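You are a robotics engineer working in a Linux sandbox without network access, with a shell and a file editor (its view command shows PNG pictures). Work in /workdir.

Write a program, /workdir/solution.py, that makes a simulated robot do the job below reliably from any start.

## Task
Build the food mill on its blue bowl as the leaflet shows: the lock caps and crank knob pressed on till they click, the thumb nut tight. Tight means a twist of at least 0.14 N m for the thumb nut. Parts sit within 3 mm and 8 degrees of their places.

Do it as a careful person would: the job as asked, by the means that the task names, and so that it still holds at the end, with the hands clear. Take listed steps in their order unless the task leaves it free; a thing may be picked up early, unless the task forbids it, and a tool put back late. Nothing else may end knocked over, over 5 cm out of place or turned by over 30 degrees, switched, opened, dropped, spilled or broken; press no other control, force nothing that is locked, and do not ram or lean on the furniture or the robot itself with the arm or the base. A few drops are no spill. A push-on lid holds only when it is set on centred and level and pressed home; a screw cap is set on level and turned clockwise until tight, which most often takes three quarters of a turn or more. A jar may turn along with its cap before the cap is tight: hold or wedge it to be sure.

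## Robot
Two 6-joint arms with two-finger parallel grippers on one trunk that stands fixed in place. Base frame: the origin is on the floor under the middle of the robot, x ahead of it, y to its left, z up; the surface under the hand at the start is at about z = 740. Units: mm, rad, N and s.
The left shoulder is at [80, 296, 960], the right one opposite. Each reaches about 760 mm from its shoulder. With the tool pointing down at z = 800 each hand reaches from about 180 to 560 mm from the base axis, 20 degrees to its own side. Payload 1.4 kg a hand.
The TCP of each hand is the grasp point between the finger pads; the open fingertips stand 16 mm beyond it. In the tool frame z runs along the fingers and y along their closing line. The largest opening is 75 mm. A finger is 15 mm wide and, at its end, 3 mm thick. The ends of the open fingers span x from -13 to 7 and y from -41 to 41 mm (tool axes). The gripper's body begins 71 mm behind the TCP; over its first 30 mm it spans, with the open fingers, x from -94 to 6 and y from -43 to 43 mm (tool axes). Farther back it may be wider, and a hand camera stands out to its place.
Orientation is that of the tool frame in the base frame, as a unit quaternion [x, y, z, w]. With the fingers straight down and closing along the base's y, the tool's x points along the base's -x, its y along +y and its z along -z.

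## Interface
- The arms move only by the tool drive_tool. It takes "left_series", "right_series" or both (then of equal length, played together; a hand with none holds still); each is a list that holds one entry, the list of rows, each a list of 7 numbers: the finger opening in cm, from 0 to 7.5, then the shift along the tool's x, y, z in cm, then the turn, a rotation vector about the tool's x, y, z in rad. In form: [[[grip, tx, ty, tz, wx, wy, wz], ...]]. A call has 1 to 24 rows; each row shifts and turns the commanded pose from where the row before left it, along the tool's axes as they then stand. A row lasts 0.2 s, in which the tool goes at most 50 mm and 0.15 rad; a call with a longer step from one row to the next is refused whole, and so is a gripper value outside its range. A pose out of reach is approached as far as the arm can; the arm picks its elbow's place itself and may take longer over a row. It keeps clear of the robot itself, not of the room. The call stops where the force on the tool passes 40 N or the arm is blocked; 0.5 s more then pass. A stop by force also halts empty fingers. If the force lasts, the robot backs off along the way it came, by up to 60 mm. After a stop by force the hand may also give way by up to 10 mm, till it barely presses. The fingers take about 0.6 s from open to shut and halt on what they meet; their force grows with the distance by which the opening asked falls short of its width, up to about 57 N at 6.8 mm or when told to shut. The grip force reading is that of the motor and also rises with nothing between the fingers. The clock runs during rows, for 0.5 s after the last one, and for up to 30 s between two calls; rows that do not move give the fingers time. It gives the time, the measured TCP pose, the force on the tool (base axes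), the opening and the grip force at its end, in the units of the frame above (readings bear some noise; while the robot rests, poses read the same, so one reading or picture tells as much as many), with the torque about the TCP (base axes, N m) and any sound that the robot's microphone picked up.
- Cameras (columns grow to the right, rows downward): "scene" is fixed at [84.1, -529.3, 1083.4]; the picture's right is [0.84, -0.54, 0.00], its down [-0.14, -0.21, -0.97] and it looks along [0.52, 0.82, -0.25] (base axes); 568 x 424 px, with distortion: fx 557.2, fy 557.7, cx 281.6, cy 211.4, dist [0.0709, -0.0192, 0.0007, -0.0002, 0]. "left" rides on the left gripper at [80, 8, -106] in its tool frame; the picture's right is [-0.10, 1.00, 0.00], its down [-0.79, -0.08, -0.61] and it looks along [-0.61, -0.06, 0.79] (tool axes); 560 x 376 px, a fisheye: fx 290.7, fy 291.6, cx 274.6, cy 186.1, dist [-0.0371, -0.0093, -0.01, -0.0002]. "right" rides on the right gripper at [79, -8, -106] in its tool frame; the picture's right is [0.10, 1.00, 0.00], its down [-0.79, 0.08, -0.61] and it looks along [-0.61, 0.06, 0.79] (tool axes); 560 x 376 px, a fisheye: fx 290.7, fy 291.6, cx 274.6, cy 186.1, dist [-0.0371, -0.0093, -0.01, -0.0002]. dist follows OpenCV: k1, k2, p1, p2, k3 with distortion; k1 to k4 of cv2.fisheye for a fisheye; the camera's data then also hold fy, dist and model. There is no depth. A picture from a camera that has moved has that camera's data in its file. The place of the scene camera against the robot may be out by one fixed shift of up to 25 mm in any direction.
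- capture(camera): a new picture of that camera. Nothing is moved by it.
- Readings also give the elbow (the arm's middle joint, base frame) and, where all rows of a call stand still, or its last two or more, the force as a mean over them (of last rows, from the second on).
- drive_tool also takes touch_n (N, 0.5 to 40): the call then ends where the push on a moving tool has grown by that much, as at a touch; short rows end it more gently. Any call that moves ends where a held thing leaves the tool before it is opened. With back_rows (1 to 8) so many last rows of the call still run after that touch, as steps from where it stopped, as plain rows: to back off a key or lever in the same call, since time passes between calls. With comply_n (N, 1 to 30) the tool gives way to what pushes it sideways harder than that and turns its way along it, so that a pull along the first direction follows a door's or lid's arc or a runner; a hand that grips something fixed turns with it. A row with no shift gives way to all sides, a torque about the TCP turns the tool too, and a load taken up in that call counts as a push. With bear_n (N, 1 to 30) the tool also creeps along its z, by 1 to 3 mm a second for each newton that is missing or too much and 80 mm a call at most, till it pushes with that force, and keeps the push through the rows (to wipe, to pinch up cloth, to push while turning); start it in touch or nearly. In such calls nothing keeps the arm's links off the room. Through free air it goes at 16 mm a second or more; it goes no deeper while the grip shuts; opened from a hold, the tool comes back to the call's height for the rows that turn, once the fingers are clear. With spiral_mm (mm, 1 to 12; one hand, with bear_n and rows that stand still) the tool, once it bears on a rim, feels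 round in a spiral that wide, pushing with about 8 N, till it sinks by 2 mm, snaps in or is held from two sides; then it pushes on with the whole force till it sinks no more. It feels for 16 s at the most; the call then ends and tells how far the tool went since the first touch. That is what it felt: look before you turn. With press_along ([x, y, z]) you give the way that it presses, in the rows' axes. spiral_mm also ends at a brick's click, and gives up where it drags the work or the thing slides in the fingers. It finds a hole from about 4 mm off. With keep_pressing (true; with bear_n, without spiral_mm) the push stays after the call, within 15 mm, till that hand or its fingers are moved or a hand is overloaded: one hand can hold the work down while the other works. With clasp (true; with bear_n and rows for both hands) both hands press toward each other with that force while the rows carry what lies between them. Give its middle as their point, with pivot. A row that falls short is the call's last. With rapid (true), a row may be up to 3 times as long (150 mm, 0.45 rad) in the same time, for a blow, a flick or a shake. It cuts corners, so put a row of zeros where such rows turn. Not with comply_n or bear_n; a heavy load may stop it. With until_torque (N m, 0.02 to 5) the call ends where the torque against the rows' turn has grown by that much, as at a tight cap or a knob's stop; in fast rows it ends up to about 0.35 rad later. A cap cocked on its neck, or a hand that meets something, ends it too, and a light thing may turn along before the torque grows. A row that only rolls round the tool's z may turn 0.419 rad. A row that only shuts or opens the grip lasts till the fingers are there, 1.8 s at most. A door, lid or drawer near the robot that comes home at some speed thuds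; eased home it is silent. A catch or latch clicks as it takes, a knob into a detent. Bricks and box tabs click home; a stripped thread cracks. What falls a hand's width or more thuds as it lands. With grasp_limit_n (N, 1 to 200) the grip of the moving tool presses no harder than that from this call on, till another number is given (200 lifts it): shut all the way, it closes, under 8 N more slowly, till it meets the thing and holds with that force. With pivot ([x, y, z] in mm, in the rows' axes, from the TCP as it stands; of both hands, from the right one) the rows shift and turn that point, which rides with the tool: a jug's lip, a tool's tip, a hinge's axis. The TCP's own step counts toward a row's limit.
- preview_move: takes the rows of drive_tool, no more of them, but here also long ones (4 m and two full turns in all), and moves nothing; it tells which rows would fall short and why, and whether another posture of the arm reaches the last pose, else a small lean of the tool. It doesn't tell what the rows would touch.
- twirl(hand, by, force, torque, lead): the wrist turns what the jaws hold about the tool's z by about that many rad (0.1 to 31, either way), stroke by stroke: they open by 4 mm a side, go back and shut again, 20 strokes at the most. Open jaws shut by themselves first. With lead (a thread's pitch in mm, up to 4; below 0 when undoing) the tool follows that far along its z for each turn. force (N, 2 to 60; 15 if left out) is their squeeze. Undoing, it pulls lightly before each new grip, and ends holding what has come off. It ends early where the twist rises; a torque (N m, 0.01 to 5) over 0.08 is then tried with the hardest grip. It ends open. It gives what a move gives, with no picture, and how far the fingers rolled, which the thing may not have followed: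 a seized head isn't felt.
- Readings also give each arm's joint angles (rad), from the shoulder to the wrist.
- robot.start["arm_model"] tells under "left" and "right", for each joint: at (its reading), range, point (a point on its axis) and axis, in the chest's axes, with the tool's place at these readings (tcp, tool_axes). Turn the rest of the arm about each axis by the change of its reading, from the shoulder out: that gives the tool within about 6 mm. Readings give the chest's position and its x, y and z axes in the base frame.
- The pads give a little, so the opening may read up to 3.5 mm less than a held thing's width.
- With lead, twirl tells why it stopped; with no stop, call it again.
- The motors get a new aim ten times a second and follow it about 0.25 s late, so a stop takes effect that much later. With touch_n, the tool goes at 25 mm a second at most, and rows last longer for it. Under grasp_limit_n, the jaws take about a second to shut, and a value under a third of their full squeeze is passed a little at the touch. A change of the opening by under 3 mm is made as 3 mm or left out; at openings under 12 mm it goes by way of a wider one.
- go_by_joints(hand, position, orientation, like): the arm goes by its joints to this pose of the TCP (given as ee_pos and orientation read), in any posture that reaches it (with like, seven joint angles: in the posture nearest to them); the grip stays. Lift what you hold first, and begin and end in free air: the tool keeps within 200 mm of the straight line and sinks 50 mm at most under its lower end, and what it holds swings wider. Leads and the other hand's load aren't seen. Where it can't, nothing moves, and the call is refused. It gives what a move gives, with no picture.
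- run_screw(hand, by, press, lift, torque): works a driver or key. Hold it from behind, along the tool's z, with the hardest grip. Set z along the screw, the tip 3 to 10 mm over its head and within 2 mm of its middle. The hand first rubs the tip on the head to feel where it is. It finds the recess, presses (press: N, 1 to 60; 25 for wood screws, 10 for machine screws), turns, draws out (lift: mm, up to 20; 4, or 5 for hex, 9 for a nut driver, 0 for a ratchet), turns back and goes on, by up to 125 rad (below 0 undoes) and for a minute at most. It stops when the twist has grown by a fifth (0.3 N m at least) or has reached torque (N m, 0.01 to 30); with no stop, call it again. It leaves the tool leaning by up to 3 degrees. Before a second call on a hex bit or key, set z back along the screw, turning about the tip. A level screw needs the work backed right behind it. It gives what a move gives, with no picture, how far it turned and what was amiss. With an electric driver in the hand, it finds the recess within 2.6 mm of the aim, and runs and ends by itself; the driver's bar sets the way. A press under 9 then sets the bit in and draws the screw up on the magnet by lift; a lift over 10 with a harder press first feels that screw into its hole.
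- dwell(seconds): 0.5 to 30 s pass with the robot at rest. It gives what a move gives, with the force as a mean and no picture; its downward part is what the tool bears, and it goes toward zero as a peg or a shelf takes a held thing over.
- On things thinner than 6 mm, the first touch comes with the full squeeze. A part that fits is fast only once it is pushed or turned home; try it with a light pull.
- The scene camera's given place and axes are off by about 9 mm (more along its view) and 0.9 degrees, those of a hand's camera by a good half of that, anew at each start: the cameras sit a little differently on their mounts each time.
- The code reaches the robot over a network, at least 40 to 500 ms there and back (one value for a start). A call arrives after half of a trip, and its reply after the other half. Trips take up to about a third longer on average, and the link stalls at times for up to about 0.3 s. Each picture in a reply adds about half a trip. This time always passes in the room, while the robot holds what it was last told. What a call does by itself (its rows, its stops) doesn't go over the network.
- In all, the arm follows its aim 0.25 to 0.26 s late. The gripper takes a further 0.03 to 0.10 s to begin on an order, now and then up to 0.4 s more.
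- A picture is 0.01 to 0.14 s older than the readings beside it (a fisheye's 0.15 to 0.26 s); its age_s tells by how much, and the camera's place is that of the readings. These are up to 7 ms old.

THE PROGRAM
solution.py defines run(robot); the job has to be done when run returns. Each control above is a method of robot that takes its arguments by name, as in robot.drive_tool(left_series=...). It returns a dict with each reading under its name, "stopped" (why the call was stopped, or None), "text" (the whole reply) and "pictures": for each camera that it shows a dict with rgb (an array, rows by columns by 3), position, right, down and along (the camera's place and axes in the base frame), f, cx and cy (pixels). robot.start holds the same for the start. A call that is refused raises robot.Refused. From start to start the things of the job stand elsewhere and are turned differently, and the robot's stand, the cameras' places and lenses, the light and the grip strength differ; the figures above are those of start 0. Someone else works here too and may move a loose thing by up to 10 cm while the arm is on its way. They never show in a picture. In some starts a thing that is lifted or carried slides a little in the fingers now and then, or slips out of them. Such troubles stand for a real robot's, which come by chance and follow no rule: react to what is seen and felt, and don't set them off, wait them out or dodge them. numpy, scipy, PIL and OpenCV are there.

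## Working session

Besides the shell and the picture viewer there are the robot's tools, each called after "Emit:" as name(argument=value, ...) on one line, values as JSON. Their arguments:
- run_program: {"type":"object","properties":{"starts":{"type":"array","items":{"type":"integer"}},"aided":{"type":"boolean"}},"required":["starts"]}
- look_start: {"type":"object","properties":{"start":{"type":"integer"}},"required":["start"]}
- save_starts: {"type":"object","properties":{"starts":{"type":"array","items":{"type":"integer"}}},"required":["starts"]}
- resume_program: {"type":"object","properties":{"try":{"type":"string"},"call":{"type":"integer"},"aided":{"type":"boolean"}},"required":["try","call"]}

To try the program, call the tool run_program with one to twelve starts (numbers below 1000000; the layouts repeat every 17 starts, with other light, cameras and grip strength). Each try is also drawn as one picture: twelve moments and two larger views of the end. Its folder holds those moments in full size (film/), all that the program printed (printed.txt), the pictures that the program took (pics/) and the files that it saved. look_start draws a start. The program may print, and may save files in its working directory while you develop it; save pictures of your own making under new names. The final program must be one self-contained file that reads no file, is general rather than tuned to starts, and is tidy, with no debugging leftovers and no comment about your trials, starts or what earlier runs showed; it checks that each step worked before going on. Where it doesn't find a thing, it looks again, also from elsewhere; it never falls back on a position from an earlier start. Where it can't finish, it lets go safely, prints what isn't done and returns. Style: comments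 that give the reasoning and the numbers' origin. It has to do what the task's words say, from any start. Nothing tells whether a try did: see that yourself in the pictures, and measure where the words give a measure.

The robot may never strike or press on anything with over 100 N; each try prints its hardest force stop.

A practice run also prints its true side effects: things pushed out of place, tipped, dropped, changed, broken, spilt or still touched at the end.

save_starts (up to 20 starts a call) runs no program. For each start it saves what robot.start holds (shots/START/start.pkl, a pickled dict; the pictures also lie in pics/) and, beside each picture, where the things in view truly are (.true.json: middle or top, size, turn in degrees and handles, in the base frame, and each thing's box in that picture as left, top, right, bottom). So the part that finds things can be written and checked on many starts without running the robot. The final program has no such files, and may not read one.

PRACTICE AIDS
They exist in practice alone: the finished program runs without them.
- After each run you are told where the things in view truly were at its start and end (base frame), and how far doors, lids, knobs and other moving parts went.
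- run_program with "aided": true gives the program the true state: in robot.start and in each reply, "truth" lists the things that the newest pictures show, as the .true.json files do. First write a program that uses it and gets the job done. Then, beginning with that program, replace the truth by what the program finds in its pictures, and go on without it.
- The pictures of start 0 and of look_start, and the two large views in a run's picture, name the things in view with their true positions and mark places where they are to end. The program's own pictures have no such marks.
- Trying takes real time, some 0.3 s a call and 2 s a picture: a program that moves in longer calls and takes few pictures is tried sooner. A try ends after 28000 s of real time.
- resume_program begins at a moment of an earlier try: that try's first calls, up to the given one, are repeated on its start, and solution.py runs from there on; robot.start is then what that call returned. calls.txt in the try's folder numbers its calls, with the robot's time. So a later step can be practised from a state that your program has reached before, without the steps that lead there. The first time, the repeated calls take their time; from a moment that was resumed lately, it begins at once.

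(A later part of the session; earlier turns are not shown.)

```bash
cd /workdir; cat src/e_kin.py src/f_belief.py src/g_hand.py
```

```text
# ----------------------------------------------------------------------------------------------
# The arm's kinematics, and a model of how its true pose differs from its readings.
# ----------------------------------------------------------------------------------------------

JOINTS = [0, 1, 3, 4, 5, 6]         # the third of the seven readings belongs to no joint


class Chain:
    """One arm. Its errors are 6 joint offsets, 4 bendings under weight, 3 link lengths and the
    shift (3) and tilt (2) of its foot. Their spreads are set to cover the 2 to 6 degrees and
    few millimetres that the robot's description gives."""

    SPREAD = np.array([0.9 * DEG] + [2.2 * DEG] * 5 + [0.15 * DEG, 0.2 * DEG, 0.5 * DEG, 1.0 * DEG]
                      + [1.5] * 3 + [20.0] * 3 + [0.5 * DEG, 0.8 * DEG])
    MASS = [1.3, 1.0, 0.4, 0.4, 0.7]        # rough kg of the links; only their ratio matters

    def __init__(self, model, chest):
        self.zero = np.array(model['at'])[JOINTS]
        self.limits = np.array(model['range'])[JOINTS]
        self.points = np.array(model['point'])[JOINTS] + chest
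        self.axes = unit(np.array(model['axis'])[JOINTS])
        u, _, vt = np.linalg.svd(np.array(model['tool_axes']).T)
        self.tool = frame(u @ vt, np.array(model['tcp']) + chest)
        self.foot = self.points[0]

    def forward(self, q):
        """The tool's pose, and a point on each joint's axis with the axis."""
        R, t = EYE3, np.zeros(3)
        points, axes = np.empty((6, 3)), np.empty((6, 3))
        for i in range(6):
            points[i], axes[i] = R @ self.points[i] + t, R @ self.axes[i]
            R = R @ rot(self.axes[i] * (q[i] - self.zero[i]))
            t = points[i] - R @ self.points[i]
        return frame(R, t) @ self.tool, points, axes

    def pose(self, q):
        return self.forward(q)[0]

    def wrist(self, q):
        """Balls (centres in the tool's frame, radius) about the wrist's two motors, which don't
        roll with the tool. The second one stands out sideways."""
        T, points, axes = self.forward(q)
        drum = points[4] + 22 * axes[4] * np.sign(axes[4] @ (points[4] - points[5]))
        return [(apply(inv(T), [drum]), 37.0), (apply(inv(T), [points[3]]), 48.0)]

    def solve(self, T, q):
        """Joint angles near q that give the pose T, or None if it is out of reach."""
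        q = np.array(q, float)
        lever = 200.0               # weighs a turn against a shift
        for _ in range(30):
            now, points, axes = self.forward(q)
            miss = np.concatenate([T[:3, 3] - now[:3, 3], lever * turn_of(T[:3, :3] @ now[:3, :3].T)])
            if miss @ miss < 1e-4:
                return q
            J = np.vstack([cross(axes.T, (now[:3, 3] - points).T), lever * axes.T])
            step = np.linalg.solve(J.T @ J + 4 * np.eye(6), J.T @ miss)
            q += step * min(1.0, 0.5 / np.abs(step).max())
        return None

    def guess(self, T):
        """A posture with the elbow up that points at T, for 'solve' to start from."""
        heading = math.atan2(T[1, 3] - self.foot[1], T[0, 3] - self.foot[0])
        local = rot_z(-heading) @ T[:3, :3]
        pitch = math.atan2(local[0, 2], -local[2, 2])
        roll = yaw_of(rot_y(pitch) @ local @ np.diag([-1.0, 1.0, -1.0]))
        return np.array([-heading, 0.8, 1.2, float(np.clip(1.1 - pitch, -1.2, 1.4)), math.pi / 2, roll])

    def room(self, q):
        """Least distance of the joints from their limits."""
        return -1.0 if q is None else np.minimum(q - self.limits[:, 0], self.limits[:, 1] - q).min()

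    def correction(self, q, errors):
        """The motion that takes the tool as read to the tool as it is, and how that varies
        with the errors (as twists in the base frame)."""
        read, points, axes = self.forward(q)
        weights = [(points[1] + points[2]) / 2, (points[2] + points[3]) / 2, points[4], points[5],
                   apply(read, (-40, 0, -100))]
        load = np.array([sum(axes[i] @ cross(weights[k] - points[i], -9.81e-3 * self.MASS[k] * UP)
                             for k in range(i - 1, 5)) for i in range(1, 5)])
        bent = q + errors[:6]
        bent[1:5] += errors[6:10] * load
        true, points, axes = self.forward(bent)
        links = unit(points[2:5] - points[1:4])
        true[:3, 3] += errors[10:13] @ links
        foot = shift(*(self.foot + errors[13:16])) @ frame(rot((*errors[16:], 0))) @ shift(*-self.foot)
        J = np.zeros((6, 18))
        J[:3, :6], J[3:, :6] = cross(points.T, axes.T), axes.T
        J[:, 6:10] = J[:, 1:5] * load
        J[:3, 10:13] = links.T
        J[:, 13:] = adjoint(shift(*self.foot))[:, :5]
        return foot @ true @ inv(read), J

    def prior(self):
        """Covariance of the errors. The fingertips are off by millimetres though the angles are
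        off by degrees, so the errors cancel, to about 4 mm, in the middle of the arm's range."""
        T = frame(aimed(0, 0), (500, self.foot[1], 900))
        J = self.correction(self.solve(T, self.guess(T)), np.zeros(18))[1]
        G = (adjoint(shift(*-T[:3, 3])) @ J)[:3]
        return np.linalg.inv(np.diag(self.SPREAD ** -2) + G.T @ G / 4.0 ** 2)


# ----------------------------------------------------------------------------------------------
# The estimate: one Kalman filter over the arms' errors, the cameras' mounts and every part's
# pose. Each picture of a part thus also calibrates the arm that took it.
# ----------------------------------------------------------------------------------------------

class Belief:
    def __init__(self):
        self.nodes, self.P = [], np.zeros((0, 0))

    def add(self, node, covariance):
        """Gives the node its slots in the state."""
        node.slots = len(self.P) + np.arange(len(covariance))
        self.P = block_diag(self.P, covariance)
        self.nodes.append(node)

    def snapshot(self):
        return self.P.copy(), [dict(vars(node)) for node in self.nodes]

    def restore(self, snapshot):
        self.P = snapshot[0].copy()
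        for node, fields in zip(self.nodes, snapshot[1]):
            vars(node).update(fields)

    def between(self, a, b, states=None):
        """Pose of b in a's frame (None is the base frame), and how a twist of it in its own
        frame varies with the state."""
        Ta, Ja = (np.eye(4), 0) if a is None else a.locate(len(self.P), states)
        Tb, Jb = b.locate(len(self.P), states)
        return inv(Ta) @ Tb, adjoint(inv(Tb)) @ (Jb - Ja)

    def spread(self, a, b, states=None):
        G = self.between(a, b, states)[1]
        return G @ self.P @ G.T

    def update(self, a, b, pose, information, pull=np.zeros(6), states=None):
        """Takes in that b lies at 'pose' in a's frame: an iterated Kalman step on the cost
        e'He/2 + pull'e of the twist e from that pose."""
        moved = np.zeros(len(self.P))
        for _ in range(4):
            now, G = self.between(a, b, states)
            PG = self.P @ G.T
            gain = PG @ np.linalg.inv(np.eye(6) + information @ G @ PG)
            step = -gain @ (information @ (twist_of(inv(pose) @ now) - G @ moved) + pull) - moved
            moved += step
            for node in self.nodes:
                node.nudge(step[node.slots])
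            if norm(G @ step * (1, 1, 1, 100, 100, 100)) < 1:
                break
        self.P -= gain @ information @ PG.T
        self.P = (self.P + self.P.T) / 2

    def start_over(self, prior, pictures):
        """Weighs many measurements together, which is truer than one by one where the estimate
        moves far on the way. 'prior' gives the deviations from what was thought before them, and
        its covariance; 'pictures' lists (hand, states, [(node, pose, information, pull)])."""
        for _ in range(4):
            deviation, P = prior()
            H = np.linalg.inv(P)
            g = H @ deviation
            for hand, states, measured in pictures:
                own, slack = np.zeros_like(H), hand.slots[18:]
                own[slack, slack], slope = hand.SLACK ** -2, np.zeros_like(g)
                for node, pose, information, pull in measured:
                    now, G = self.between(hand.camera, node, states)
                    own += G.T @ information @ G
                    slope += G.T @ (information @ twist_of(inv(pose) @ now) + pull)
                # Each picture has a slack of its own.
                share = own[:, slack] @ np.linalg.inv(own[np.ix_(slack, slack)])
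                H, g = H + own - share @ own[slack], g + slope - share @ slope[slack]
            self.P = np.linalg.inv((H + H.T) / 2)
            for node in self.nodes:
                node.nudge(-self.P[node.slots] @ g)

    def assume(self, a, b, pose, spread, about=np.eye(4)):
        """Takes in what contact implies. The spread is given in the frame 'about' (within b's);
        an endless one leaves that freedom open."""
        A = adjoint(inv(about)) / np.asarray(spread, float)[:, None]
        self.update(a, b, pose, A.T @ A)

    def loosen(self, thing, spread, about=None):
        """Admits that a thing may have moved; 'about' is the frame (in the base) of the spread."""
        A = np.eye(6) if about is None else adjoint(inv(thing.pose) @ about)
        self.P[np.ix_(thing.slots, thing.slots)] += A @ np.diag(np.square(spread)) @ A.T

    def put(self, thing, parent, pose, spread):
        """Starts a thing's estimate afresh, at a pose in the base frame."""
        thing.parent, thing.known = parent, True
        thing.local = pose if parent is None else inv(parent.pose) @ pose
        self.P[thing.slots] = self.P[:, thing.slots] = 0
        self.P[thing.slots, thing.slots] = np.square(spread)

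    def spin(self, thing, angle):
        """Turns a thing about its own z, with all that it carries."""
        R = frame(rot_z(angle))
        thing.local = thing.local @ R
        self.P[thing.slots] = adjoint(inv(R)) @ self.P[thing.slots]
        self.P[:, thing.slots] = self.P[:, thing.slots] @ adjoint(inv(R)).T

    def attach(self, thing, parent):
        """From now on the thing moves with the parent (a hand, a part, or None)."""
        thing.local, G = self.between(parent, thing)
        thing.parent = parent
        self.P[thing.slots] = G @ self.P
        self.P[:, thing.slots] = self.P @ G.T


class Thing:
    """A rigid thing whose pose is kept in the frame of what carries it."""

    def __init__(self, belief, name, shape, spread=np.ones(6), parent=None, local=None):
        self.name, self.shape, self.parent, self.known = name, shape, parent, local is not None
        self.local = np.eye(4) if local is None else local
        self.last_rest = None       # where it was taken from the table
        self.astray = False         # whether it may have rolled off or tipped over
        self.seat = None            # where it is to sit, in the frame of what carries it
        belief.add(self, np.diag(np.square(spread)))

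    def nudge(self, twist):
        self.local = self.local @ pose_of(twist)

    def locate(self, n, states):
        T, J = (np.eye(4), np.zeros((6, n))) if self.parent is None else self.parent.locate(n, states)
        T = T @ self.local
        J[:, self.slots] = adjoint(T)
        return T, J

    def pose_at(self, states):
        return self.local if self.parent is None else self.parent.pose_at(states) @ self.local

    @property
    def pose(self):
        return self.pose_at(None)

    @property
    def middle(self):
        return apply(self.pose, self.shape.middle)


class Tool:
    """A gripper's true frame: its reading, corrected by the arm's 18 errors and by a slack. That
    is a small twist for what those errors don't explain, and the play in the two joints that no
    weight preloads. It fades as the arm moves on."""

    LOOSE = [0, 4]
    PLAY = np.array([0.175, 0.11]) * DEG        # to either side; measured by rocking them before a camera
    SLACK = np.concatenate([spreads(0.4, 0.08), 0.7 * PLAY])

    def __init__(self, belief, chain):
        self.belief, self.chain = belief, chain
        self.errors, self.slack_at = np.zeros(26), np.zeros(6)
        self.state, self.cache = None, (None, None)
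        self.prior = block_diag(chain.prior(), np.diag(self.SLACK ** 2))
        belief.add(self, self.prior)

    def nudge(self, step):
        self.errors, self.cache = self.errors + step, (None, None)

    def carry_slack(self, q):
        """Brings the slack to these readings. A link stands still until its motor has crossed the play."""
        step, play = q - self.slack_at, self.errors[24:]
        standing = play - step[self.LOOSE]
        play = np.clip(standing, np.minimum(play, -self.PLAY), np.maximum(play, self.PLAY))
        fade = math.exp(-norm(step) / 0.4)
        keep = fade * np.concatenate([np.ones(6), np.exp(-np.abs(standing - play) / self.PLAY)])
        slots, P = self.slots[18:], self.belief.P
        P[slots] *= keep[:, None]
        P[:, slots] *= keep
        P[slots, slots] += (1 - keep ** 2) * self.SLACK ** 2
        self.nudge(np.concatenate([self.errors[:18], fade * self.errors[18:24], fade * play]) - self.errors)
        self.slack_at = q

    def correction(self, q):
        errors = self.errors[:18].copy()
        errors[self.LOOSE] += self.errors[24:]
        return self.chain.correction(q, errors)

    def corrected(self, states):
        state = self.state if states is None else states[self]
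        if self.cache[0] is not state:
            fix, J = self.correction(state.q)
            T = fix @ state.read @ pose_of(self.errors[18:24])
            self.cache = state, (T, np.hstack([J, adjoint(T), J[:, self.LOOSE]]))
        return self.cache[1]

    def locate(self, n, states):
        J = np.zeros((6, n))
        T, J[:, self.slots] = self.corrected(states)
        return T, J

    def pose_at(self, states):
        return self.corrected(states)[0]

    @property
    def pose(self):
        return self.pose_at(None)

    def pose_for(self, q):
        """The true pose at these joint readings."""
        return self.correction(q)[0] @ self.chain.pose(q) @ pose_of(self.errors[18:24])

    def joints_for(self, T, near=None):
        """The joint readings at which the tool truly has the pose T, or None."""
        q = self.chain.solve(T, self.chain.guess(T) if near is None else near)
        for _ in range(3):
            if q is not None:
                q = self.chain.solve(inv(self.correction(q)[0]) @ T @ inv(pose_of(self.errors[18:24])), q)
        return q


# ----------------------------------------------------------------------------------------------
# Moving. Poses given to a hand are true poses; it works out the readings that belong to them.
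# ----------------------------------------------------------------------------------------------

class Setback(Exception):
    """A step didn't go as planned; the text says what was seen or felt."""


class Reading:
    def __init__(self, read, q, opening):
        self.read, self.q, self.opening = read, q, opening


def camera_pose(picture):
    u, _, vt = np.linalg.svd(np.array([picture['right'], picture['down'], picture['along']]).T)
    return frame(u @ vt, picture['position'])


def aimed(heading, pitch):
    """The tool pointing down, then leaned forward by pitch and turned to the heading. The
    fingers close across the heading, and the camera is behind them."""
    return rot_z(heading) @ rot_y(-pitch) @ np.diag([-1.0, 1.0, -1.0])


class Hand(Tool):
    ROW_MM, ROW_RAD = 36.0, 0.12    # safely under a row's limits of 50 mm and 0.15 rad
    # At rest in free air, friction keeps each joint within about this much of its aim.
    LAG = np.array([0.3, 0.7, 0.8, 1.0, 0.9, 1.0]) * DEG

    # N m per rad of each joint, measured by pushing on the table.
    STIFFNESS = np.array([220, 450, 300, 25, 20, 15])
    MOUNT = spreads((3.2, 3.2, 6.0), 0.4)       # the camera is off by "a good half" of 9 mm and 0.9 degrees
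    SAG = 0.3                       # mm per N that the readings sink while the tool itself bears
    GIRTH = 44.0                    # the links stand out this far from their axes
    STRETCHED = 0.65                # with the elbow straighter than this, the arm shakes
    # The robot drops a command that leads the tool by about 120 mm or 26 degrees.
    LEAD = np.array([100.0, 21 * DEG])

    def __init__(self, cell, side):
        start = cell.robot.start
        super().__init__(cell.belief, Chain(start['arm_model'][side], np.array(start['chest position'])))
        self.cell, self.side = cell, side
        self.load, self.hold, self.held_width = None, None, 0.0
        self.halted, self.bound_for = None, []
        self.take_in(start)
        self.aim, self.grip = self.state.q, self.state.opening
        self.given_mount = inv(self.state.read) @ camera_pose(start['pictures'][side])
        self.camera = Thing(cell.belief, 'camera', None, self.MOUNT, self, self.given_mount)

    def take_in(self, reply):
        key = self.side + '_'
        if key + 'ee_pos' in reply:
            self.set_reading(frame(quaternion_matrix(reply[key + 'orientation']), reply[key + 'ee_pos']),
                             np.array(reply[key + 'joint angles'])[JOINTS], reply[key + 'opening'])
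            self.force = np.array(reply.get(key + 'mean force', reply[key + 'wrist_force']))
            self.torque = np.array(reply[key + 'torque'])

    def set_reading(self, read, near, opening):
        q = self.chain.solve(read, near)
        self.state = Reading(read, near if q is None else q, opening)
        self.carry_slack(self.state.q)

    def heading_to(self, point):
        return math.atan2(point[1] - self.chain.foot[1], point[0] - self.chain.foot[0])

    def reach(self, T, near=None, margin=1.0):
        """Joint readings for the pose, if they keep the joints off their limits, the elbow bent
        and the arm off the wall. Plans ask for the whole margin, so that corrections have some left."""
        q = self.joints_for(T, near)
        if self.chain.room(q) < 3 * DEG * margin or q[2] < self.STRETCHED + 0.2 * margin:
            return None
        return q if self.chain.forward(q)[1][2:, 1].max() < self.cell.wall - self.GIRTH - 8 * margin else None

    def divide(self, q0, q1):
        """Postures from q0 (left out) to q1 that lie at most a row apart."""
        n = 1
        while True:
            path = [q0 + (q1 - q0) * (i / n) for i in range(n + 1)]
            poses = [self.chain.pose(q) for q in path]
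            steps = np.array([twist_of(inv(a) @ b) for a, b in zip(poses, poses[1:])])
            longest = max(norm(steps[:, :3]).max() / self.ROW_MM, norm(steps[:, 3:]).max() / self.ROW_RAD)
            if longest <= 1:
                return path[1:]
            n = max(n + 1, math.ceil(n * longest))

    def series(self, path):
        grip = float(np.clip(self.grip, 0, 75)) / 10
        poses = [self.chain.pose(q) for q in [self.aim, *path]]
        return {self.side + '_series': [[[grip] + (twist_of(inv(a) @ b) * (0.1, 0.1, 0.1, 1, 1, 1)).round(6).tolist()
                                         for a, b in zip(poses, poses[1:])]]}

    def allowed(self, path):
        """Whether the robot finds the path clear of its own stand and other arm."""
        some = path[::-math.ceil(len(path) / 24)][::-1]
        return 'every row' in self.cell.call('preview_move', **self.series(some))['text']

    def drive(self, path, wait=0, **options):
        """Moves the aim through the postures, then stands for 'wait' rows, in which the
        joints creep closer to it. A stop leaves the aim where the arm is."""
        path = list(path)
        path = [q for a, b in zip([self.aim] + path, path) for q in self.divide(a, b)]
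        path += [path[-1] if path else self.aim] * wait
        for chunk in np.array_split(np.array(path), math.ceil(len(path) / 24)):
            reply = self.cell.call('drive_tool', **self.series(chunk), **options)
            self.aim = chunk[-1]
            self.halted = reply['stopped'] or ', '.join(s for s in ('out of reach', 'leant on') if s in reply['text'])
            if self.halted:
                self.aim = self.state.q
                break

    def follow(self, path, wait=2):
        """A move through free air, which nothing should stop."""
        self.drive(path, wait)
        if self.halted:
            raise Setback(f'the {self.side} arm was stopped: {self.halted}')
        if wait > 1:
            self.aim = self.state.q + np.clip(self.aim - self.state.q, -self.LAG, self.LAG)

    def straight(self, T, step=FREE):
        """Postures along the straight line to T, the last one at T."""
        q = self.state.q
        T0 = self.pose_for(q)
        turn, way = turn_of(T0[:3, :3].T @ T[:3, :3]), T[:3, 3] - T0[:3, 3]
        n = max(1, math.ceil(max(norm(way) / step, norm(turn) / (0.8 * self.ROW_RAD))))
        path = []
        for i in range(1, n + 1):
            q = self.reach(frame(T0[:3, :3] @ rot(turn * i / n), T0[:3, 3] + way * i / n), q, 0.1)
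            if q is None:
                raise Setback(f'a pose is out of the {self.side} arm\'s reach')
            path.append(q)
        return path

    def arc(self, pose_at, a0, a1, step=6 * DEG):
        """Postures for the poses that a function gives from one angle (left out) to another."""
        q, path = self.state.q, []
        for a in np.linspace(a0, a1, 1 + max(1, math.ceil(abs(a1 - a0) / step)))[1:]:
            q = self.reach(pose_at(a), q, 0.1)
            if q is None:
                raise Setback(f'a turn is out of the {self.side} arm\'s reach')
            path.append(q)
        return path

    def keeping_lag(self, path):
        """The aims for a short path: joints that go on keep their lead, so nothing jumps."""
        return [q + self.aim - self.state.q for q in path]

    def line(self, T, step=20.0, wait=2):
        self.follow(self.keeping_lag(self.straight(T, step)), wait)

    def miss(self, T, point=(0, 0, 0)):
        """How far a point of the tool's frame is from where the pose T would have it."""
        return apply(T, point) - apply(self.pose, point)

    def settle(self, T, point=(0, 0, 0), within=0.7, tries=5):
        """Corrects for friction until the point is there. A joint that breaks loose overshoots,
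        so only part of the error is asked for each time. It doesn't push on into what it bears on."""
        for _ in range(tries):
            if self.force[2] > 8:
                T = raised(T, max(0, 1 - self.miss(T, point)[2]))
            miss = self.miss(T, point)
            askew = norm(turn_of(T[:3, :3] @ self.pose[:3, :3].T))
            if norm(miss[:2]) < within and abs(miss[2]) < 1.5 * within and askew < 1.0 * DEG:
                return True
            # The wrist's joints stick the most, so they are left alone while they are near enough.
            step = self.straight(T if askew > 1.0 * DEG else shift(*miss) @ self.pose)[-1] - self.state.q
            if abs(step[0]) > 0.03 * DEG:
                step[0] += np.sign(step[0]) * max(0, self.PLAY[0] + np.sign(step[0]) * self.errors[24])
            self.follow([self.aim + 0.7 * step])
        return False

    def pushing(self, q, force, point=(0, 0, 10)):
        """The aim with which the soft joints, held at q, exert a force at a point of the tool."""
        T, points, axes = self.chain.forward(q)
        lead = (np.cross((apply(T, point) - points) / 1000, force) * axes).sum(1) / self.STIFFNESS
        sizes = norm(twist_of(inv(T) @ self.chain.pose(q + lead)).reshape(2, 3))
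        return q + lead / max(1.0, *sizes / self.LEAD)

    def set_grip(self, opening, **options):
        """Works the fingers, and lets them come to rest."""
        self.grip = opening
        self.drive([], 1, **options)
        self.drive([], 1)

    def emptied(self):
        return self.state.opening < 0.5 * self.held_width

    def photograph(self):
        """A picture is older than its readings, so it counts only if the arm has stood still."""
        for _ in range(3):
            before = self.state.read
            picture = self.cell.call('capture', camera=self.side)['pictures'][self.side]
            # The camera's place is given with more digits than the tool's.
            self.set_reading(camera_pose(picture) @ inv(self.given_mount), self.state.q, self.state.opening)
            if norm(self.state.read[:3, 3] - before[:3, 3]) < 0.4:
                break
        return View(picture, self, {hand: hand.state for hand in self.cell.hands})
```

```bash
cd /workdir; cat src/h_cell.py
```

```text
# ----------------------------------------------------------------------------------------------
# The work cell: both hands, the parts, and what must be kept clear of.
# ----------------------------------------------------------------------------------------------

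PARTS = ['bowl', 'hopper', 'disc', 'rotor', 'spring', 'collar', 'bridge', 'cap', 'cap', 'crank', 'nut', 'knob']
NEAREST_WALL = 365.0                # until it is seen: the left shoulder itself needs this much room
BERTH = 32.0                        # room wanted under way: at full speed the soft arm strays by 25 mm


class Cell:
    def __init__(self, robot):
        self.robot, self.belief = robot, Belief()
        self.left, self.right = self.hands = Hand(self, 'left'), Hand(self, 'right')
        self.parts = [Thing(self.belief, name, SHAPES[name]) for name in PARTS]
        self.clutter = []           # (shape, pose) of other things on the table
        self.front, self.wall = 200.0, NEAREST_WALL       # the table's near and left edges
        self.clicked = False        # whether the part being put on has been heard to click

    def call(self, control, **arguments):
        try:
            reply = getattr(self.robot, control)(**arguments)
        except self.robot.Refused as refusal:
            raise Setback(f'the robot refused a call: {refusal}') from refusal
        for hand in self.hands:
            hand.take_in(reply)
        self.clicked |= any(sound in str(reply.get('heard')) for sound in ('snap', 'click'))
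        return reply

    def other(self, hand):
        return self.right if hand is self.left else self.left

    def part(self, name):
        return next(p for p in self.parts if p.name == name)

    def on_table(self, X, margin):
        wall = self.wall if self.wall > NEAREST_WALL else FREE
        return (X[..., 0] > self.front + margin) & (X[..., 1] < wall - margin)

    # ---- measuring

    def screens(self, view, but=()):
        """All shapes that may hide something, in the camera's frame."""
        into = inv(view.hand.camera.pose_at(view.states))
        found = [(p.shape, into @ p.pose_at(view.states)) for p in self.parts if p.known and p not in but]
        for hand, state in view.states.items():
            T = into @ hand.pose_at(view.states)
            found += gripper_shapes(T, state.opening) + [(BODY, T)] * (hand is not view.hand)
        return found

    def take_fit(self, view, node, fit):
        self.belief.update(view.hand.camera, node, *fit.evidence(), view.states)

    def overlay(self, view, part):
        """The part's edges where the view should show them."""
        pose = inv(view.hand.camera.pose_at(view.states)) @ part.pose_at(view.states)
        return Fit(view, part.shape, pose, self.screens(view, [part]))

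    def fit(self, view, node, shape, screens, doubt=0.0):
        pose, G = self.belief.between(view.hand.camera, node, view.states)
        fit = Fit(view, shape, pose, screens)
        return fit.refine(G @ self.belief.P @ G.T + fit.floor() + doubt ** 2 * np.diag([1, 1, 1, 0, 0, 0]))

    def measure_fingers(self, view):
        fit = self.fit(view, view.hand, FingerOutline(view.states[view.hand].opening), [])
        if fit.match > 0.6:
            self.take_fit(view, view.hand, fit)
        return fit

    def measure(self, view, things, least=0.45, doubt=0.0):
        """Fits the things in turn and takes in the good fits; gives all the fits. With 'doubt',
        one that fits badly is sought that many mm farther off."""
        for hand, state in view.states.items():
            hand.carry_slack(state.q)
        fits = {}
        for thing in things:
            screens = self.screens(view, [thing])
            fit = self.fit(view, thing, thing.shape, screens)
            if doubt and fit.match < 0.6 and fit.seen > 0.3 and thing is not view.hand.load:
                wider = self.fit(view, thing, thing.shape, screens, doubt)
                if wider.match > max(0.6, fit.match + 0.12):
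                    fit = wider
                    self.admit_surprise(view.hand, thing, doubt)
            fit.good = fit.match > least and fit.seen > 0.12 and len(fit.X) > 15
            if fit.good:
                self.take_fit(view, thing, fit)
            fits[thing] = fit
        return fits

    def admit_surprise(self, hand, thing, mm):
        """The thing is farther off than the estimate allows: it has moved, or the arm is misjudged."""
        self.belief.P[hand.slots[18:21], hand.slots[18:21]] += (mm / 2) ** 2
        while isinstance(thing.parent, Thing):
            thing = thing.parent
        if thing.parent is None:
            self.belief.loosen(thing, spreads((mm, mm, 0), 0), shift(*thing.middle))

    def calibrate(self, views):
        """Fits the parts on the table in all the views once more, and starts the estimate over."""
        def prior():
            deviation, P = np.zeros(len(self.belief.P)), np.zeros_like(self.belief.P)
            for hand in self.hands:
                slots = np.concatenate([hand.slots, hand.camera.slots])
                deviation[slots] = np.concatenate([hand.errors, twist_of(inv(hand.given_mount) @ hand.camera.local)])
                P[np.ix_(slots, slots)] = block_diag(hand.prior, np.diag(hand.MOUNT ** 2))
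            for part in self.parts:
                A = adjoint(inv(part.pose) @ shift(*part.middle)) * spreads((30, 30, 0.15), (0.1, 0.1, 8))
                P[np.ix_(part.slots, part.slots)] = A @ A.T
            return deviation, P

        pictures = []
        for view in views:
            fits = {p: self.fit(view, p, p.shape, self.screens(view, [p]), 2.0) for p in self.parts if p.known}
            fits = {p: fit for p, fit in fits.items() if fit.match > 0.65 and fit.seen > 0.5 and fit.scale < 1.8}
            fingers = self.fit(view, view.hand, FingerOutline(view.states[view.hand].opening), [])
            if fingers.match > 0.6:
                fits[view.hand] = fingers
            pictures.append((view.hand, view.states, [(node, *fit.evidence()) for node, fit in fits.items()]))
        for hand in self.hands:
            hand.nudge(-hand.errors * (np.arange(26) >= 18))
        self.belief.start_over(prior, pictures)

    def look(self, hand, things=()):
        """Takes a picture and measures the things. The large parts nearby that stand still go
        first: they tell where the camera is."""
        view = hand.photograph()
        eye = hand.camera.pose
        marks = [p for p in self.parts if p.known and p not in things and p.shape.radius > 30
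                 and (p.parent is None or isinstance(p.parent, Thing) and p.name in ('hopper', 'bridge'))
                 and norm(p.middle - eye[:3, 3]) < 400 and angle_between(p.middle - eye[:3, 3], eye[:3, 2]) < 55 * DEG]
        view.fits = self.measure(view, marks, 0.55, 4.0)
        view.fits.update(self.measure(view, things, 0.45, 4.0))
        return view

    # ---- keeping clear

    def obstacles(self, but, hand=None):
        """Shapes in the way, with the inverse of their poses; for a hand, the other one too,
        where it is and where it is bound for."""
        found = [(p.shape, p.pose) for p in self.parts if p.known and p is not but]
        return [(shape, inv(pose)) for shape, pose in found + self.clutter] + (self.other_hand(hand) if hand else [])

    def other_hand(self, hand):
        other = self.other(hand)
        return [(shape, inv(pose)) for T in [other.pose] + other.bound_for
                for shape, pose in gripper_shapes(T, other.state.opening) + [(BODY, T)]]

    def clearance(self, T, wrist, opening, obstacles, load=None, enough=25.0, table=True):
        """Least distance from the room of a gripper at T, with its wrist's balls and the points
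        'load' in its frame."""
        cloud = gripper_cloud(opening) if load is None else np.vstack([gripper_cloud(opening), load])
        least = enough
        for points, radius in [(cloud, 0.0)] + HAND_BALLS + wrist:
            X = apply(T, points)
            least = min(least, self.wall - X[:, 1].max() - radius)
            if table or radius:
                least = min(least, X[:, 2].min() - TABLE - radius)
            centre = X.mean(0)
            size = norm(X - centre).max() + radius
            for shape, into in obstacles:
                if norm(apply(into, centre) - shape.middle) < size + shape.radius + least:
                    least = min(least, shape.clearance(apply(into, X), least + radius) - radius)
        return least

    def load_points(self, hand):
        return None if hand.load is None else apply(hand.load.local, hand.load.shape.cloud)

    def way(self, hand, T, grip=None):
        """Rows to T: directly by the joints if that is clear, else over the lowest clear height.
        They are shorter, so slower, where there is little room. Gives the least share of the
        wanted room that they leave, and the rows."""
        goal = hand.reach(T, margin=0.5)
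        if goal is None:
            raise Setback(f'a pose is out of the {hand.side} arm\'s reach')
        obstacles, load = self.obstacles(hand.load, hand), self.load_points(hand)
        opening = max(hand.state.opening, grip or 0)

        def room(q):
            P = hand.pose_for(q)
            return P[:3, 3], self.clearance(P, hand.chain.wrist(q), opening, obstacles, load, 60.0)

        ends, best = [room(hand.state.q), room(goal)], (-FREE, None)
        for height in (0, *range(790, 1001, 30)):
            stations = self.stations(hand, hand.state.q, goal, height)
            share, gap, path = 1.0, ends[0][1], []
            for a, b in zip(stations, stations[1:]):
                rows, t = len(hand.divide(a, b)), 0.0
                while t < 1 and share > best[0]:
                    t = min(1.0, t + max(gap / 60, 0.3) / rows)
                    path.append(a + (b - a) * t)
                    at, gap = room(path[-1])
                    # Near the ends, the ends' own room must do.
                    wanted = min([BERTH] + [end - 2 + 0.2 * norm(at - place) for place, end in ends])
                    share = min(share, 1 + (gap - wanted) / (max(wanted, 0) + 6))
            if share > best[0] and hand.allowed(path):
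                best = share, path
                if share >= 1:
                    break
        return best

    def travel(self, hand, T, grip=None, wait=2):
        self.take(hand, *self.way(hand, T, grip), grip, wait)

    def take(self, hand, share, path, grip, wait=2):
        if share < 0.3:
            raise Setback(f'no clear way for the {hand.side} arm')
        if grip is not None and hand.load is None:
            hand.grip = grip
        hand.follow(path, wait)

    def stations(self, hand, q0, q1, height):
        """Postures for a way that keeps over that height: up, across and down. A long move by
        the joints sags in between, so it is propped up on the way."""
        ends = [self.above(hand, q, height) for q in (q0, q1)]
        n = 1 + int(norm(ends[1] - ends[0]) / 0.6)
        between = [self.above(hand, ends[0] + (ends[1] - ends[0]) * i / n, height) for i in range(1, n)]
        found = [q0]
        for q in [ends[0], *between, ends[1], q1]:
            found += [q] * (q is not found[-1])
        return found

    def above(self, hand, q, height):
        """The posture lifted to that height and off the wall; drawn in and leaned forward as far
        as reach asks."""
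        T = hand.pose_for(q)
        if T[2, 3] < height - 5:
            T = raised(T, height - T[2, 3])
            T[1, 3] -= BERTH - self.clearance(T, hand.chain.wrist(q), 75, [], self.load_points(hand), BERTH, False)
            inward = unit((hand.chain.foot - T[:3, 3]) * (1, 1, 0))
            for back, lean in ((0, 0), (25, 0), (0, 10), (50, 10), (0, 25), (80, 25), (120, 40)):
                lifted = hand.reach(frame(rot(cross(UP, inward) * lean * DEG) @ T[:3, :3], T[:3, 3] + inward * back), q)
                if lifted is not None:
                    return lifted
        return q

    def park(self, hand):
        """High up and out of the other arm's way; the left one is kept from the wall."""
        point = (330, 290, 930) if hand is self.left else (310, -410, 930)
        T = frame(aimed(hand.heading_to(point), 10 * DEG), point)
        if norm(hand.miss(T)) > 30:
            self.travel(hand, T, wait=0)

    def hand_for(self, point, divide=-20):
        """The hand on the point's side of a y, with the other one out of its way."""
        hand = self.left if point[1] > divide else self.right
        self.park(self.other(hand))
        return hand

    def viewpoints(self, hand, point, distance, pitch, heading, grip):
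        """Poses that bring the point into the free part of the picture, 22 degrees off the
        tool's z; first those with the tool nearest to the pitch and heading, and nothing tall in the way."""
        obstacles, load = self.obstacles(hand.load, hand), self.load_points(hand)
        poses, costs = [], []
        for lean, aside, farther in itertools.product((0, 8, -8, 16, 24, 32, 40, 50), (0, 15, -15, 30, -30, 45, -45), (0, 40, 80)):
            R = aimed(heading + aside * DEG, pitch + lean * DEG)
            poses.append(frame(R, point - (distance + farther) * R @ rot_y(-22 * DEG) @ UP - R @ hand.camera.local[:3, 3]))
            costs.append(abs(lean) + 0.8 * abs(aside) + 0.4 * farther)
        eyes = np.array([apply(T, hand.camera.local[:3, 3]) for T in poses])
        for part in self.parts:
            if part.known and part.shape.height > 35 and TABLE < point[2] < TABLE + 20:
                costs = costs + 60 * part.shape.hides(apply(inv(part.pose), eyes), apply(inv(part.pose), point))
        for T in (poses[i] for i in np.argsort(costs, kind='stable')):
            q = hand.reach(T)
            if q is not None and self.clearance(T, hand.chain.wrist(q), grip, obstacles, load) > 24 and hand.allowed([q]):
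                yield T

    def go_see(self, hand, point, distance, pitch, aside=0.0, grip=75):
        best = -FREE, None
        for T in itertools.islice(self.viewpoints(hand, point, distance, pitch, hand.heading_to(point) + aside, grip), 6):
            best = max(best, self.way(hand, T, grip), key=lambda way: way[0])
            if best[0] > 0.6:
                break
        self.take(hand, *best, grip)
```

```bash
cd /workdir; cat src/j_carry.py
```

```text
# ----------------------------------------------------------------------------------------------
# Taking a part up and putting it down.
# ----------------------------------------------------------------------------------------------

ROUND = [i * 15 * DEG for i in range(24)]
# The turns about its axis that leave a part the same for the fingers.
TURNS = {'hopper': [0, math.pi], 'bridge': [0, math.pi], 'crank': [0]}
# Width between the fingers, height of the fingertips over the foot, and top of the gripped wall.
PINCH = {'disc': (11, 11, 28), 'rotor': (11, 52, 77), 'spring': (15, 7, 20), 'collar': (22, 2, 10),
         'bridge': (22, 2, 10), 'cap': (16.5, 5, 16.5), 'crank': (22.5, 2, 10), 'nut': (26.5, 11, 21.5),
         'knob': (22, 14, 31.5)}
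# Fallen over, a part is gripped across its axis at this height, or by its faces, so far apart.
WAIST = {'spring': 11, 'collar': 5.5, 'cap': 9.5, 'nut': 17.5, 'knob': 18.8}
FACES = {'collar': 10, 'bridge': 10, 'crank': 10, 'cap': 16.4, 'knob': 31.3}
PADS = shift(z=10)                  # the middle of a pinch, in the tool's frame
HARDEST = 200                       # as a limit of the grip's force, this lifts it
AWKWARD = 22                        # beyond this strain, a part is first moved to a better place


class Hold:
    """A way to hold a part: the tool's pose in the part's frame."""

    def __init__(self, tool, width, cost, slant=np.zeros(3)):
        self.tool, self.width, self.cost = tool, width, cost
        self.slant = slant          # sideways part of the way in, for each mm of its height

    def turned(self, turn):
        R = rot_z(turn)
        return Hold(frame(R) @ self.tool, self.width, self.cost, R @ self.slant)

    def at(self, pose, back=0.0):
        """The tool's pose for a part's pose, drawn back along the way in."""
        return raised(pose @ shift(*self.slant * back) @ self.tool, back)


def pinch(pitch, tips, top):
    """The tool's pose for gripping an upright wall on the z axis. The fingers' lowest corner is
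    at the height 'tips', and the middle of the pads meets the middle of the wall they cover."""
    R = aimed(0, pitch)
    z = tips - min((R @ (x, 0, 16))[2] for x in (FINGER_FRONT, FINGER_SECTIONS[0][1]))
    covered = min(top - tips, 24)
    pad = R @ (-0.15 * covered, 0, 16 - covered / 2)
    return frame(R, (-pad[0], 0, z))


def fallen_holds(name, pose):
    """Gripped across its axis with the tool leaned back, a part stands up as the tool leans forward."""
    rest, grips = resting(name, *attitude(pose)), []
    if name in WAIST:
        x, y, z = apply(rest, WAIST[name] * UP)
        tips = max(3, z - 8)
        grips += [(frame(rot_z(a), (x, y, 0)), tips, 2 * z - tips, PINCH[name][0], 0) for a in (0, math.pi)]
    if name in FACES and abs(pose[2, 2]) < 0.2:
        x, y, z = apply(rest, FACES[name] / 2 * UP)
        grips += [(frame(rot_z(a * DEG), (x, y, 0)), z - 2, 2 * z, FACES[name], 3) for a in (90, -90)]
    return [Hold(inv(rest) @ at @ pinch(pitch * DEG, tips, top), width, extra + cost)
            for at, tips, top, width, extra in grips
            for pitch, cost in ((-30, 0), (-22, 1), (-14, 2), (0, 3), (12, 2), (22, 1), (35, 2), (45, 3))]


def ready(name, pose):
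    """Whether a part can go to the mill from this pose. Only the knob has room there for a level hand."""
    return name == 'knob' or not fallen(pose)


def righted(name, pose):
    """The tilted pose at which a fallen part is let go, to drop onto its foot. The tool can't lean
    through the whole right angle at table height; the flat parts tip back from up to 63 degrees."""
    return landed(name, pose, (15 if name in WAIST else 48) * DEG)


def holds_for(name, pose):
    if fallen(pose):
        return fallen_holds(name, pose)
    # Leaned by 22 degrees, a finger is symmetric about the vertical and needs the least room.
    pitches = [(p * DEG, abs(p - 22) / 8) for p in (22, 28, 14, 34, 40, 45, 50, 0)]
    if name == 'hopper':
        # By the wall, which leans out by 21 degrees and is 57 mm from the axis 14 mm under the rim.
        found = []
        for bearing, side, (pitch, cost) in itertools.product(range(45, 136, 15), (1, -1), pitches[:4]):
            wall = frame(rot_z((bearing - 90 * side) * DEG)) @ frame(rot_x(-side * 21 * DEG), (0, side * 55.7, 55))
            found.append(Hold(wall @ pinch(pitch, -12, 14), 3.5, cost + abs(bearing - 90) / 45,
                              wall[:3, 2] / wall[2, 2] - UP))
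        return found
    width, tips, top = PINCH[name]
    bearings = (0, 20, -20, 180, 160, 200) if name == 'crank' else (0,)
    found = [Hold(frame(rot_z(b * DEG)) @ pinch(pitch, tips, top), width, cost + abs(wrap(b, 180)) / 20)
             for pitch, cost in pitches for b in bearings]
    if name == 'crank':
        # Where there is no room at its hub, it is first moved by its pin.
        found += [Hold(frame(rot_z(b), (PIN_X, 0, 0)) @ pinch(pitch, 11, 26), 8, AWKWARD + cost)
                  for pitch, cost in pitches[:5] for b in ROUND[::2]]
    return found


class Porter:
    """Plans holds and carries them out."""

    def __init__(self, cell, finder):
        self.cell, self.belief, self.finder = cell, cell.belief, finder
        self.shunned = []           # tool poses at which a grasp has failed

    # ---- planning

    def strain(self, hand, hold, pose, obstacles, spare, back):
        """How awkward it is to hold a part at that pose with the fingers 'spare' mm open, and to
        come or go by 'back' mm; endless if it can't be done."""
        T = hold.at(pose)
        q = hand.reach(T)
        if q is None:
            return FREE
        room = min(hand.chain.room(q), hand.chain.room(hand.reach(hold.at(pose, back), q)))
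        if room < 0:
            return FREE
        wrist = hand.chain.wrist(q)
        gap = min(self.cell.clearance(hold.at(pose, b), wrist, hold.width + spare, obstacles, enough=12, table=False)
                  for b in (0, 12, 30))
        sunk = max(0, TABLE - apply(T, gripper_cloud(hold.width))[:, 2].min())
        if gap < 1.5 or sunk > 4:
            return FREE
        failures = sum(norm(twist_of(inv(S) @ T) / spreads(12, 12)) < 1 for S in self.shunned)
        # Within 120 mm of each other, one wrist meets the other hand's camera.
        crowding = max(0, 250 - norm((T - self.cell.other(hand).pose)[:2, 3])) / 4
        return (0.5 * (12 - gap) + 0.4 * max(0, 12 - room / DEG) + 5 * max(0, 1 - q[2])
                + abs(q[5]) + abs(q[4] - math.pi / 2) + 6 * failures + crowding + sunk)

    def options(self, hand, hold, name, poses, obstacles, spare, back):
        """Over the poses and the part's turns, easiest first: (strain, turned hold, pose)."""
        found = []
        for pose, turn in itertools.product(poses, [0] if slanted(poses[0]) else TURNS.get(name, ROUND)):
            option = hold.turned(turn)
            T = option.at(pose)
            aside = abs(wrap(yaw_of(T @ frame(rot_z(math.pi / 2))) - math.pi / 2 - hand.heading_to(T[:3, 3])))
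            found.append((aside, option, pose))
        weighed = []
        for aside, option, pose in sorted(found, key=lambda f: f[0]):
            if aside < min([110 * DEG] + [w[0] + 0.5 for w in weighed]):
                # At the mill, a hand that comes from aside spoils the other camera's view.
                cost = max(0, aside / DEG - 40) / 2 * (pose[2, 3] > TABLE + 20)
                weighed.append((cost + self.strain(hand, option, pose, obstacles, spare, back), option, pose))
        return sorted((w for w in weighed if w[0] < FREE), key=lambda w: w[0])

    def plan(self, hand, part, goals, rise, start=None):
        """The easiest way from the part's pose, or from a supposed one, to one of the goals:
        (cost, hold at the start, the part's pose at the goal for that same hold)."""
        pose = part.pose if start is None else start
        others = self.cell.obstacles(part)
        best = FREE, None, None
        for hold in sorted(holds_for(part.name, pose), key=lambda h: h.cost):
            takings = hold.cost < best[0] and self.options(
                hand, hold, part.name, [pose], others + [(part.shape, inv(pose))], 20, 45)
            givings = takings and self.options(hand, hold, part.name, goals, others, 8, rise)
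            if givings and hold.cost + takings[0][0] + givings[0][0] < best[0]:
                ends = [next((o for o in choices if start is not None or self.clear_of_robot(hand, *o[1:])), (FREE, None, None))
                        for choices in (takings, givings)]
                (there, taken, _), (here, given, goal) = ends
                if hold.cost + there + here < best[0]:
                    best = hold.cost + there + here, taken, given.at(goal) @ inv(taken.tool)
        return best

    def clear_of_robot(self, hand, hold, pose):
        """Only the robot knows where its own body and other arm are in the way. Corrections need
        about 8 mm more."""
        inward = 8 * unit((hand.chain.foot - pose[:3, 3]) * (1, 1, 0))
        path = [hand.joints_for(T) for T in (hold.at(pose, 45), hold.at(pose), shift(*inward) @ hold.at(pose))]
        return hand.allowed([q for q in path if q is not None])

    def free_poses(self, part, rest):
        """For each place that both arms reach, the best first: the poses in which the part can
        rest there with room for the fingers."""
        others = self.cell.obstacles(part)

        def room(X):
            return min(shape.clearance(apply(into, X), 90) for shape, into in others)

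        spots = []
        for x, y in itertools.product(range(300, 601, 20), range(-140, 241, 20)):
            gap = room(np.array([(x, y, TABLE + z) for z in (3, 15, 30, 60)], float))
            if gap > 20 and x > self.cell.front + 25:
                spots.append((math.hypot(x - 390, y - 70) / 30 + max(0, 45 + min(part.shape.spread, 45) - gap) / 4, x, y))
        for _, x, y in sorted(spots):
            poses = [frame(rot_z(a), (x, y, TABLE)) @ rest for a in (ROUND[::2] if part.name in TURNS or slanted(rest) else [0])]
            clouds = [apply(pose, part.shape.cloud) for pose in poses]
            poses = [pose for pose, X in zip(poses, clouds) if self.cell.on_table(X, 15).all() and room(X) > 12]
            if poses:
                yield poses

    # ---- holding

    def close_on(self, hand, part, hold, force):
        cell = self.cell
        self.shunned.append(hold.at(part.pose))
        span = min(hold.width + 24, 75)
        cell.travel(hand, hold.at(part.pose, 45), max(span, 45))
        for back in (14, 1):
            if not surely_there(part, cell.look(hand, [part]).fits[part]):
                raise Setback(f'the {part.name} is not where it was seen')
            hand.grip = span
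            hand.line(hold.at(part.pose, back), step=6 + back)
        hand.settle(hold.at(part.pose), (0, 0, 12), within=1.0)
        hand.set_grip(0, grasp_limit_n=force)
        # The pads give, so the opening reads up to 3.5 mm short of the width.
        if not max(hold.width - 4.5, 1.5) < hand.state.opening < hold.width + 2.5:
            raise Setback(f'the fingers closed to {hand.state.opening} mm on the {part.name}')
        self.shunned.pop()

    def grasp(self, hand, part, hold):
        self.close_on(hand, part, hold, HARDEST)
        part.last_rest = part.pose if part.parent is None else None
        self.belief.attach(part, hand)
        hand.load, hand.hold, hand.held_width = part, hold, hand.state.opening
        # The pads centre the part and square it up; along them it stays where it was.
        self.belief.loosen(part, spreads((0.4, 2, 0.4), (3, 1, 3)), hand.pose @ PADS)
        self.belief.assume(hand, part, inv(hold.tool), spreads((FREE, 0.3, FREE), (1, FREE, 1)), hold.tool @ PADS)
        self.admit_swivel(hand, 6)

    def admit_swivel(self, hand, degrees):
        """Gripped by its round hub or pin, the crank may turn about it."""
        if hand.load.name == 'crank':
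            self.belief.loosen(hand.load, spreads(0, (0, 0, degrees)), frame(hand.load.pose[:3, :3], (hand.pose @ PADS)[:3, 3]))

    def pick(self, hand, part, hold, lift=35):
        self.grasp(hand, part, hold)
        hand.line(raised(hand.pose, lift))
        self.check_load(hand)

    def check_load(self, hand, things=()):
        """Measures how the part lies in the fingers by now, and the things too."""
        part = hand.load
        if hand.emptied():
            raise Setback(f'the {part.name} has slipped out of the fingers')
        self.belief.loosen(part, spreads((0.7, 0.05, 0.7), (0.2, 2, 0.2)), hand.pose @ PADS)
        before = self.belief.snapshot()
        view = self.cell.look(hand, [*things, part])
        # A part that is mostly hidden, deep in the hopper, tells nothing either way.
        if view.fits[part].match < 0.6 and view.fits[part].seen > 0.25:
            first = self.belief.snapshot()
            self.belief.restore(before)
            self.belief.loosen(part, spreads((4, 0.2, 4), (0.5, 10, 0.5)), hand.pose @ PADS)
            self.admit_swivel(hand, 8)
            wider = self.cell.measure(view, [*things, part])[part]
            if not wider.good or wider.match < view.fits[part].match + 0.05:
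                self.belief.restore(first)
                if not view.fits[part].good:
                    raise Setback(f'the {part.name} can\'t be made out in the fingers')
        return view

    def tool_for(self, hand, pose):
        """The tool's pose that gives the held part this pose."""
        return pose @ inv(hand.load.local)

    def hover(self, hand, pose, within):
        """Brings the held part's foot there."""
        T = self.tool_for(hand, pose)
        hand.line(T, 6)
        hand.settle(T, hand.load.local[:3, 3], within)

    def lower(self, hand, pose):
        """Lowers the held part toward the pose until it bears on something, and gives how high
        over the pose that is. In free air friction changes the force read by up to 3 N."""
        def height():
            return hand.load.pose[2, 3] - pose[2, 3]

        free, planned, level = hand.force[2], hand.straight(self.tool_for(hand, raised(pose, height())))[-1], height()
        while level > -9 and hand.force[2] < free + 4:
            level -= 3
            q = hand.straight(self.tool_for(hand, raised(pose, level)))[-1]
            hand.drive([hand.aim + q - planned + 0.6 * (planned - hand.state.q)], 2)
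            planned = q
            if hand.halted or hand.emptied():
                raise Setback(f'lowering the {hand.load.name} was stopped: {hand.halted}')
        return height() + hand.SAG * (hand.force[2] - free)

    def feel(self, hand, pose):
        """Feels for the hole in a spiral, and gives the height over the pose afterwards. The
        spiral is wide, because the loose shaft leans along by up to 3 mm before anything slides."""
        hand.drive([], 2, bear_n=5, spiral_mm=6, press_along=(-hand.pose[2, :3]).tolist())
        hand.aim = hand.state.q
        return hand.load.pose[2, 3] - pose[2, 3] + 5 * hand.SAG

    def let_go(self, hand, parent, spare, away):
        part = hand.load
        hand.aim = hand.state.q
        self.belief.attach(part, parent)
        hand.load = None
        hand.set_grip(hand.state.opening + spare)
        hand.line(shift(*away) @ hand.pose)

    def set_down(self, hand, pose, blind=False):
        """Blind, it allows for a part that has slid down as far as it can: 30 mm, for the rotor."""
        part = hand.load
        self.cell.travel(hand, self.tool_for(hand, raised(pose, 60 if blind else 30)))
        if not blind:
            self.check_load(hand)
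        self.hover(hand, raised(pose, 36 if blind else 6), 1.5)
        self.lower(hand, pose)
        # A part that is let go tilted may lean on a finger, which is then drawn out lengthwise.
        rest = landed(part.name, pose)
        part.astray = tilt_of(pose) > tilt_of(rest) + 5 * DEG
        self.let_go(hand, None, 10 if part.astray else 14, 40 * (-hand.pose[:3, 2] if part.astray else UP))
        self.finder.lay(part, rest, 3, 5)

    def put_back(self, hand, blind):
        """Puts the held part where it was taken from, or, if that was the mill, on a free place.
        Blind, the part is taken to lie in the fingers as it was grasped."""
        part, hold = hand.load, hand.hold
        self.cell.park(self.cell.other(hand))
        if blind:
            self.belief.put(part, hand, hand.pose @ inv(hold.tool), spreads(3, 5))
        else:
            self.check_load(hand)
        if part.last_rest is not None:
            return self.set_down(hand, part.last_rest, blind)
        for poses in self.free_poses(part, resting(part.name)):
            for _, given, pose in self.options(hand, hold, part.name, poses, self.cell.obstacles(part), 14, 45):
                return self.set_down(hand, given.at(pose) @ inv(hold.tool), blind)
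        raise Setback(f'there is no place to put the {part.name} down')

    # ---- fetching

    def locate(self, part):
        """Makes sure where a part is just now, and which way up."""
        there = part.known and not part.astray and self.finder.confirm(self.cell.hand_for(part.middle), part)
        if not there:
            self.finder.search(part)
        if part.name in ('cap', 'knob') and (fallen(part.pose) or not there):
            self.finder.orient(part)

    def approach(self, part, goals, rise):
        """Gets the part to where the left hand can take it to one of the goals; gives the hold
        and that goal. One that has landed upside down needs three moves at most."""
        cell = self.cell
        for moves in range(4):
            self.locate(part)
            cell.park(cell.right)
            cost, hold, goal = self.plan(cell.left, part, goals, rise) if ready(part.name, part.pose) else (FREE, None, None)
            if cost < AWKWARD or part.parent is not None or moves == 3 or not self.bring_near(part, goals, rise):
                break
        if hold is None:
            raise Setback(f'there is no way to hold the {part.name}')
        return hold, goal

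    def onward(self, part, pose, goals, rise):
        """How awkward the left hand's next move would be with the part at that pose."""
        if not ready(part.name, pose):
            middle = apply(pose, part.shape.middle)
            goals, rise = [turning(middle, a) @ righted(part.name, pose) for a in ROUND[::2]], 35
        return self.plan(self.cell.left, part, goals, rise, pose)[0]

    def bring_near(self, part, goals, rise):
        """Moves the part to where the left hand can go on with it; gives whether there was a way.
        If it can, it stands a fallen part up on the way, or lays one that is upside down on its side."""
        cell = self.cell
        cell.park(cell.left)
        tilt, roll = attitude(part.pose)
        tilts = [min(tilt, 105 * DEG)]
        if not ready(part.name, part.pose) and tilt < 120 * DEG:
            tilts.insert(0, tilt_of(righted(part.name, part.pose)))
        for tilt in tilts:
            for poses in itertools.islice(self.free_poses(part, resting(part.name, tilt, roll)), 10):
                poses = [p for p in poses if self.onward(part, landed(part.name, p), goals, rise) < AWKWARD - 3]
                if poses:
                    _, hold, pose, hand = min(((*self.plan(h, part, poses, 35), h) for h in cell.hands), key=lambda p: p[0])
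                    if hold is not None:
                        self.pick(hand, part, hold)
                        self.set_down(hand, pose)
                        return True
        return False
```

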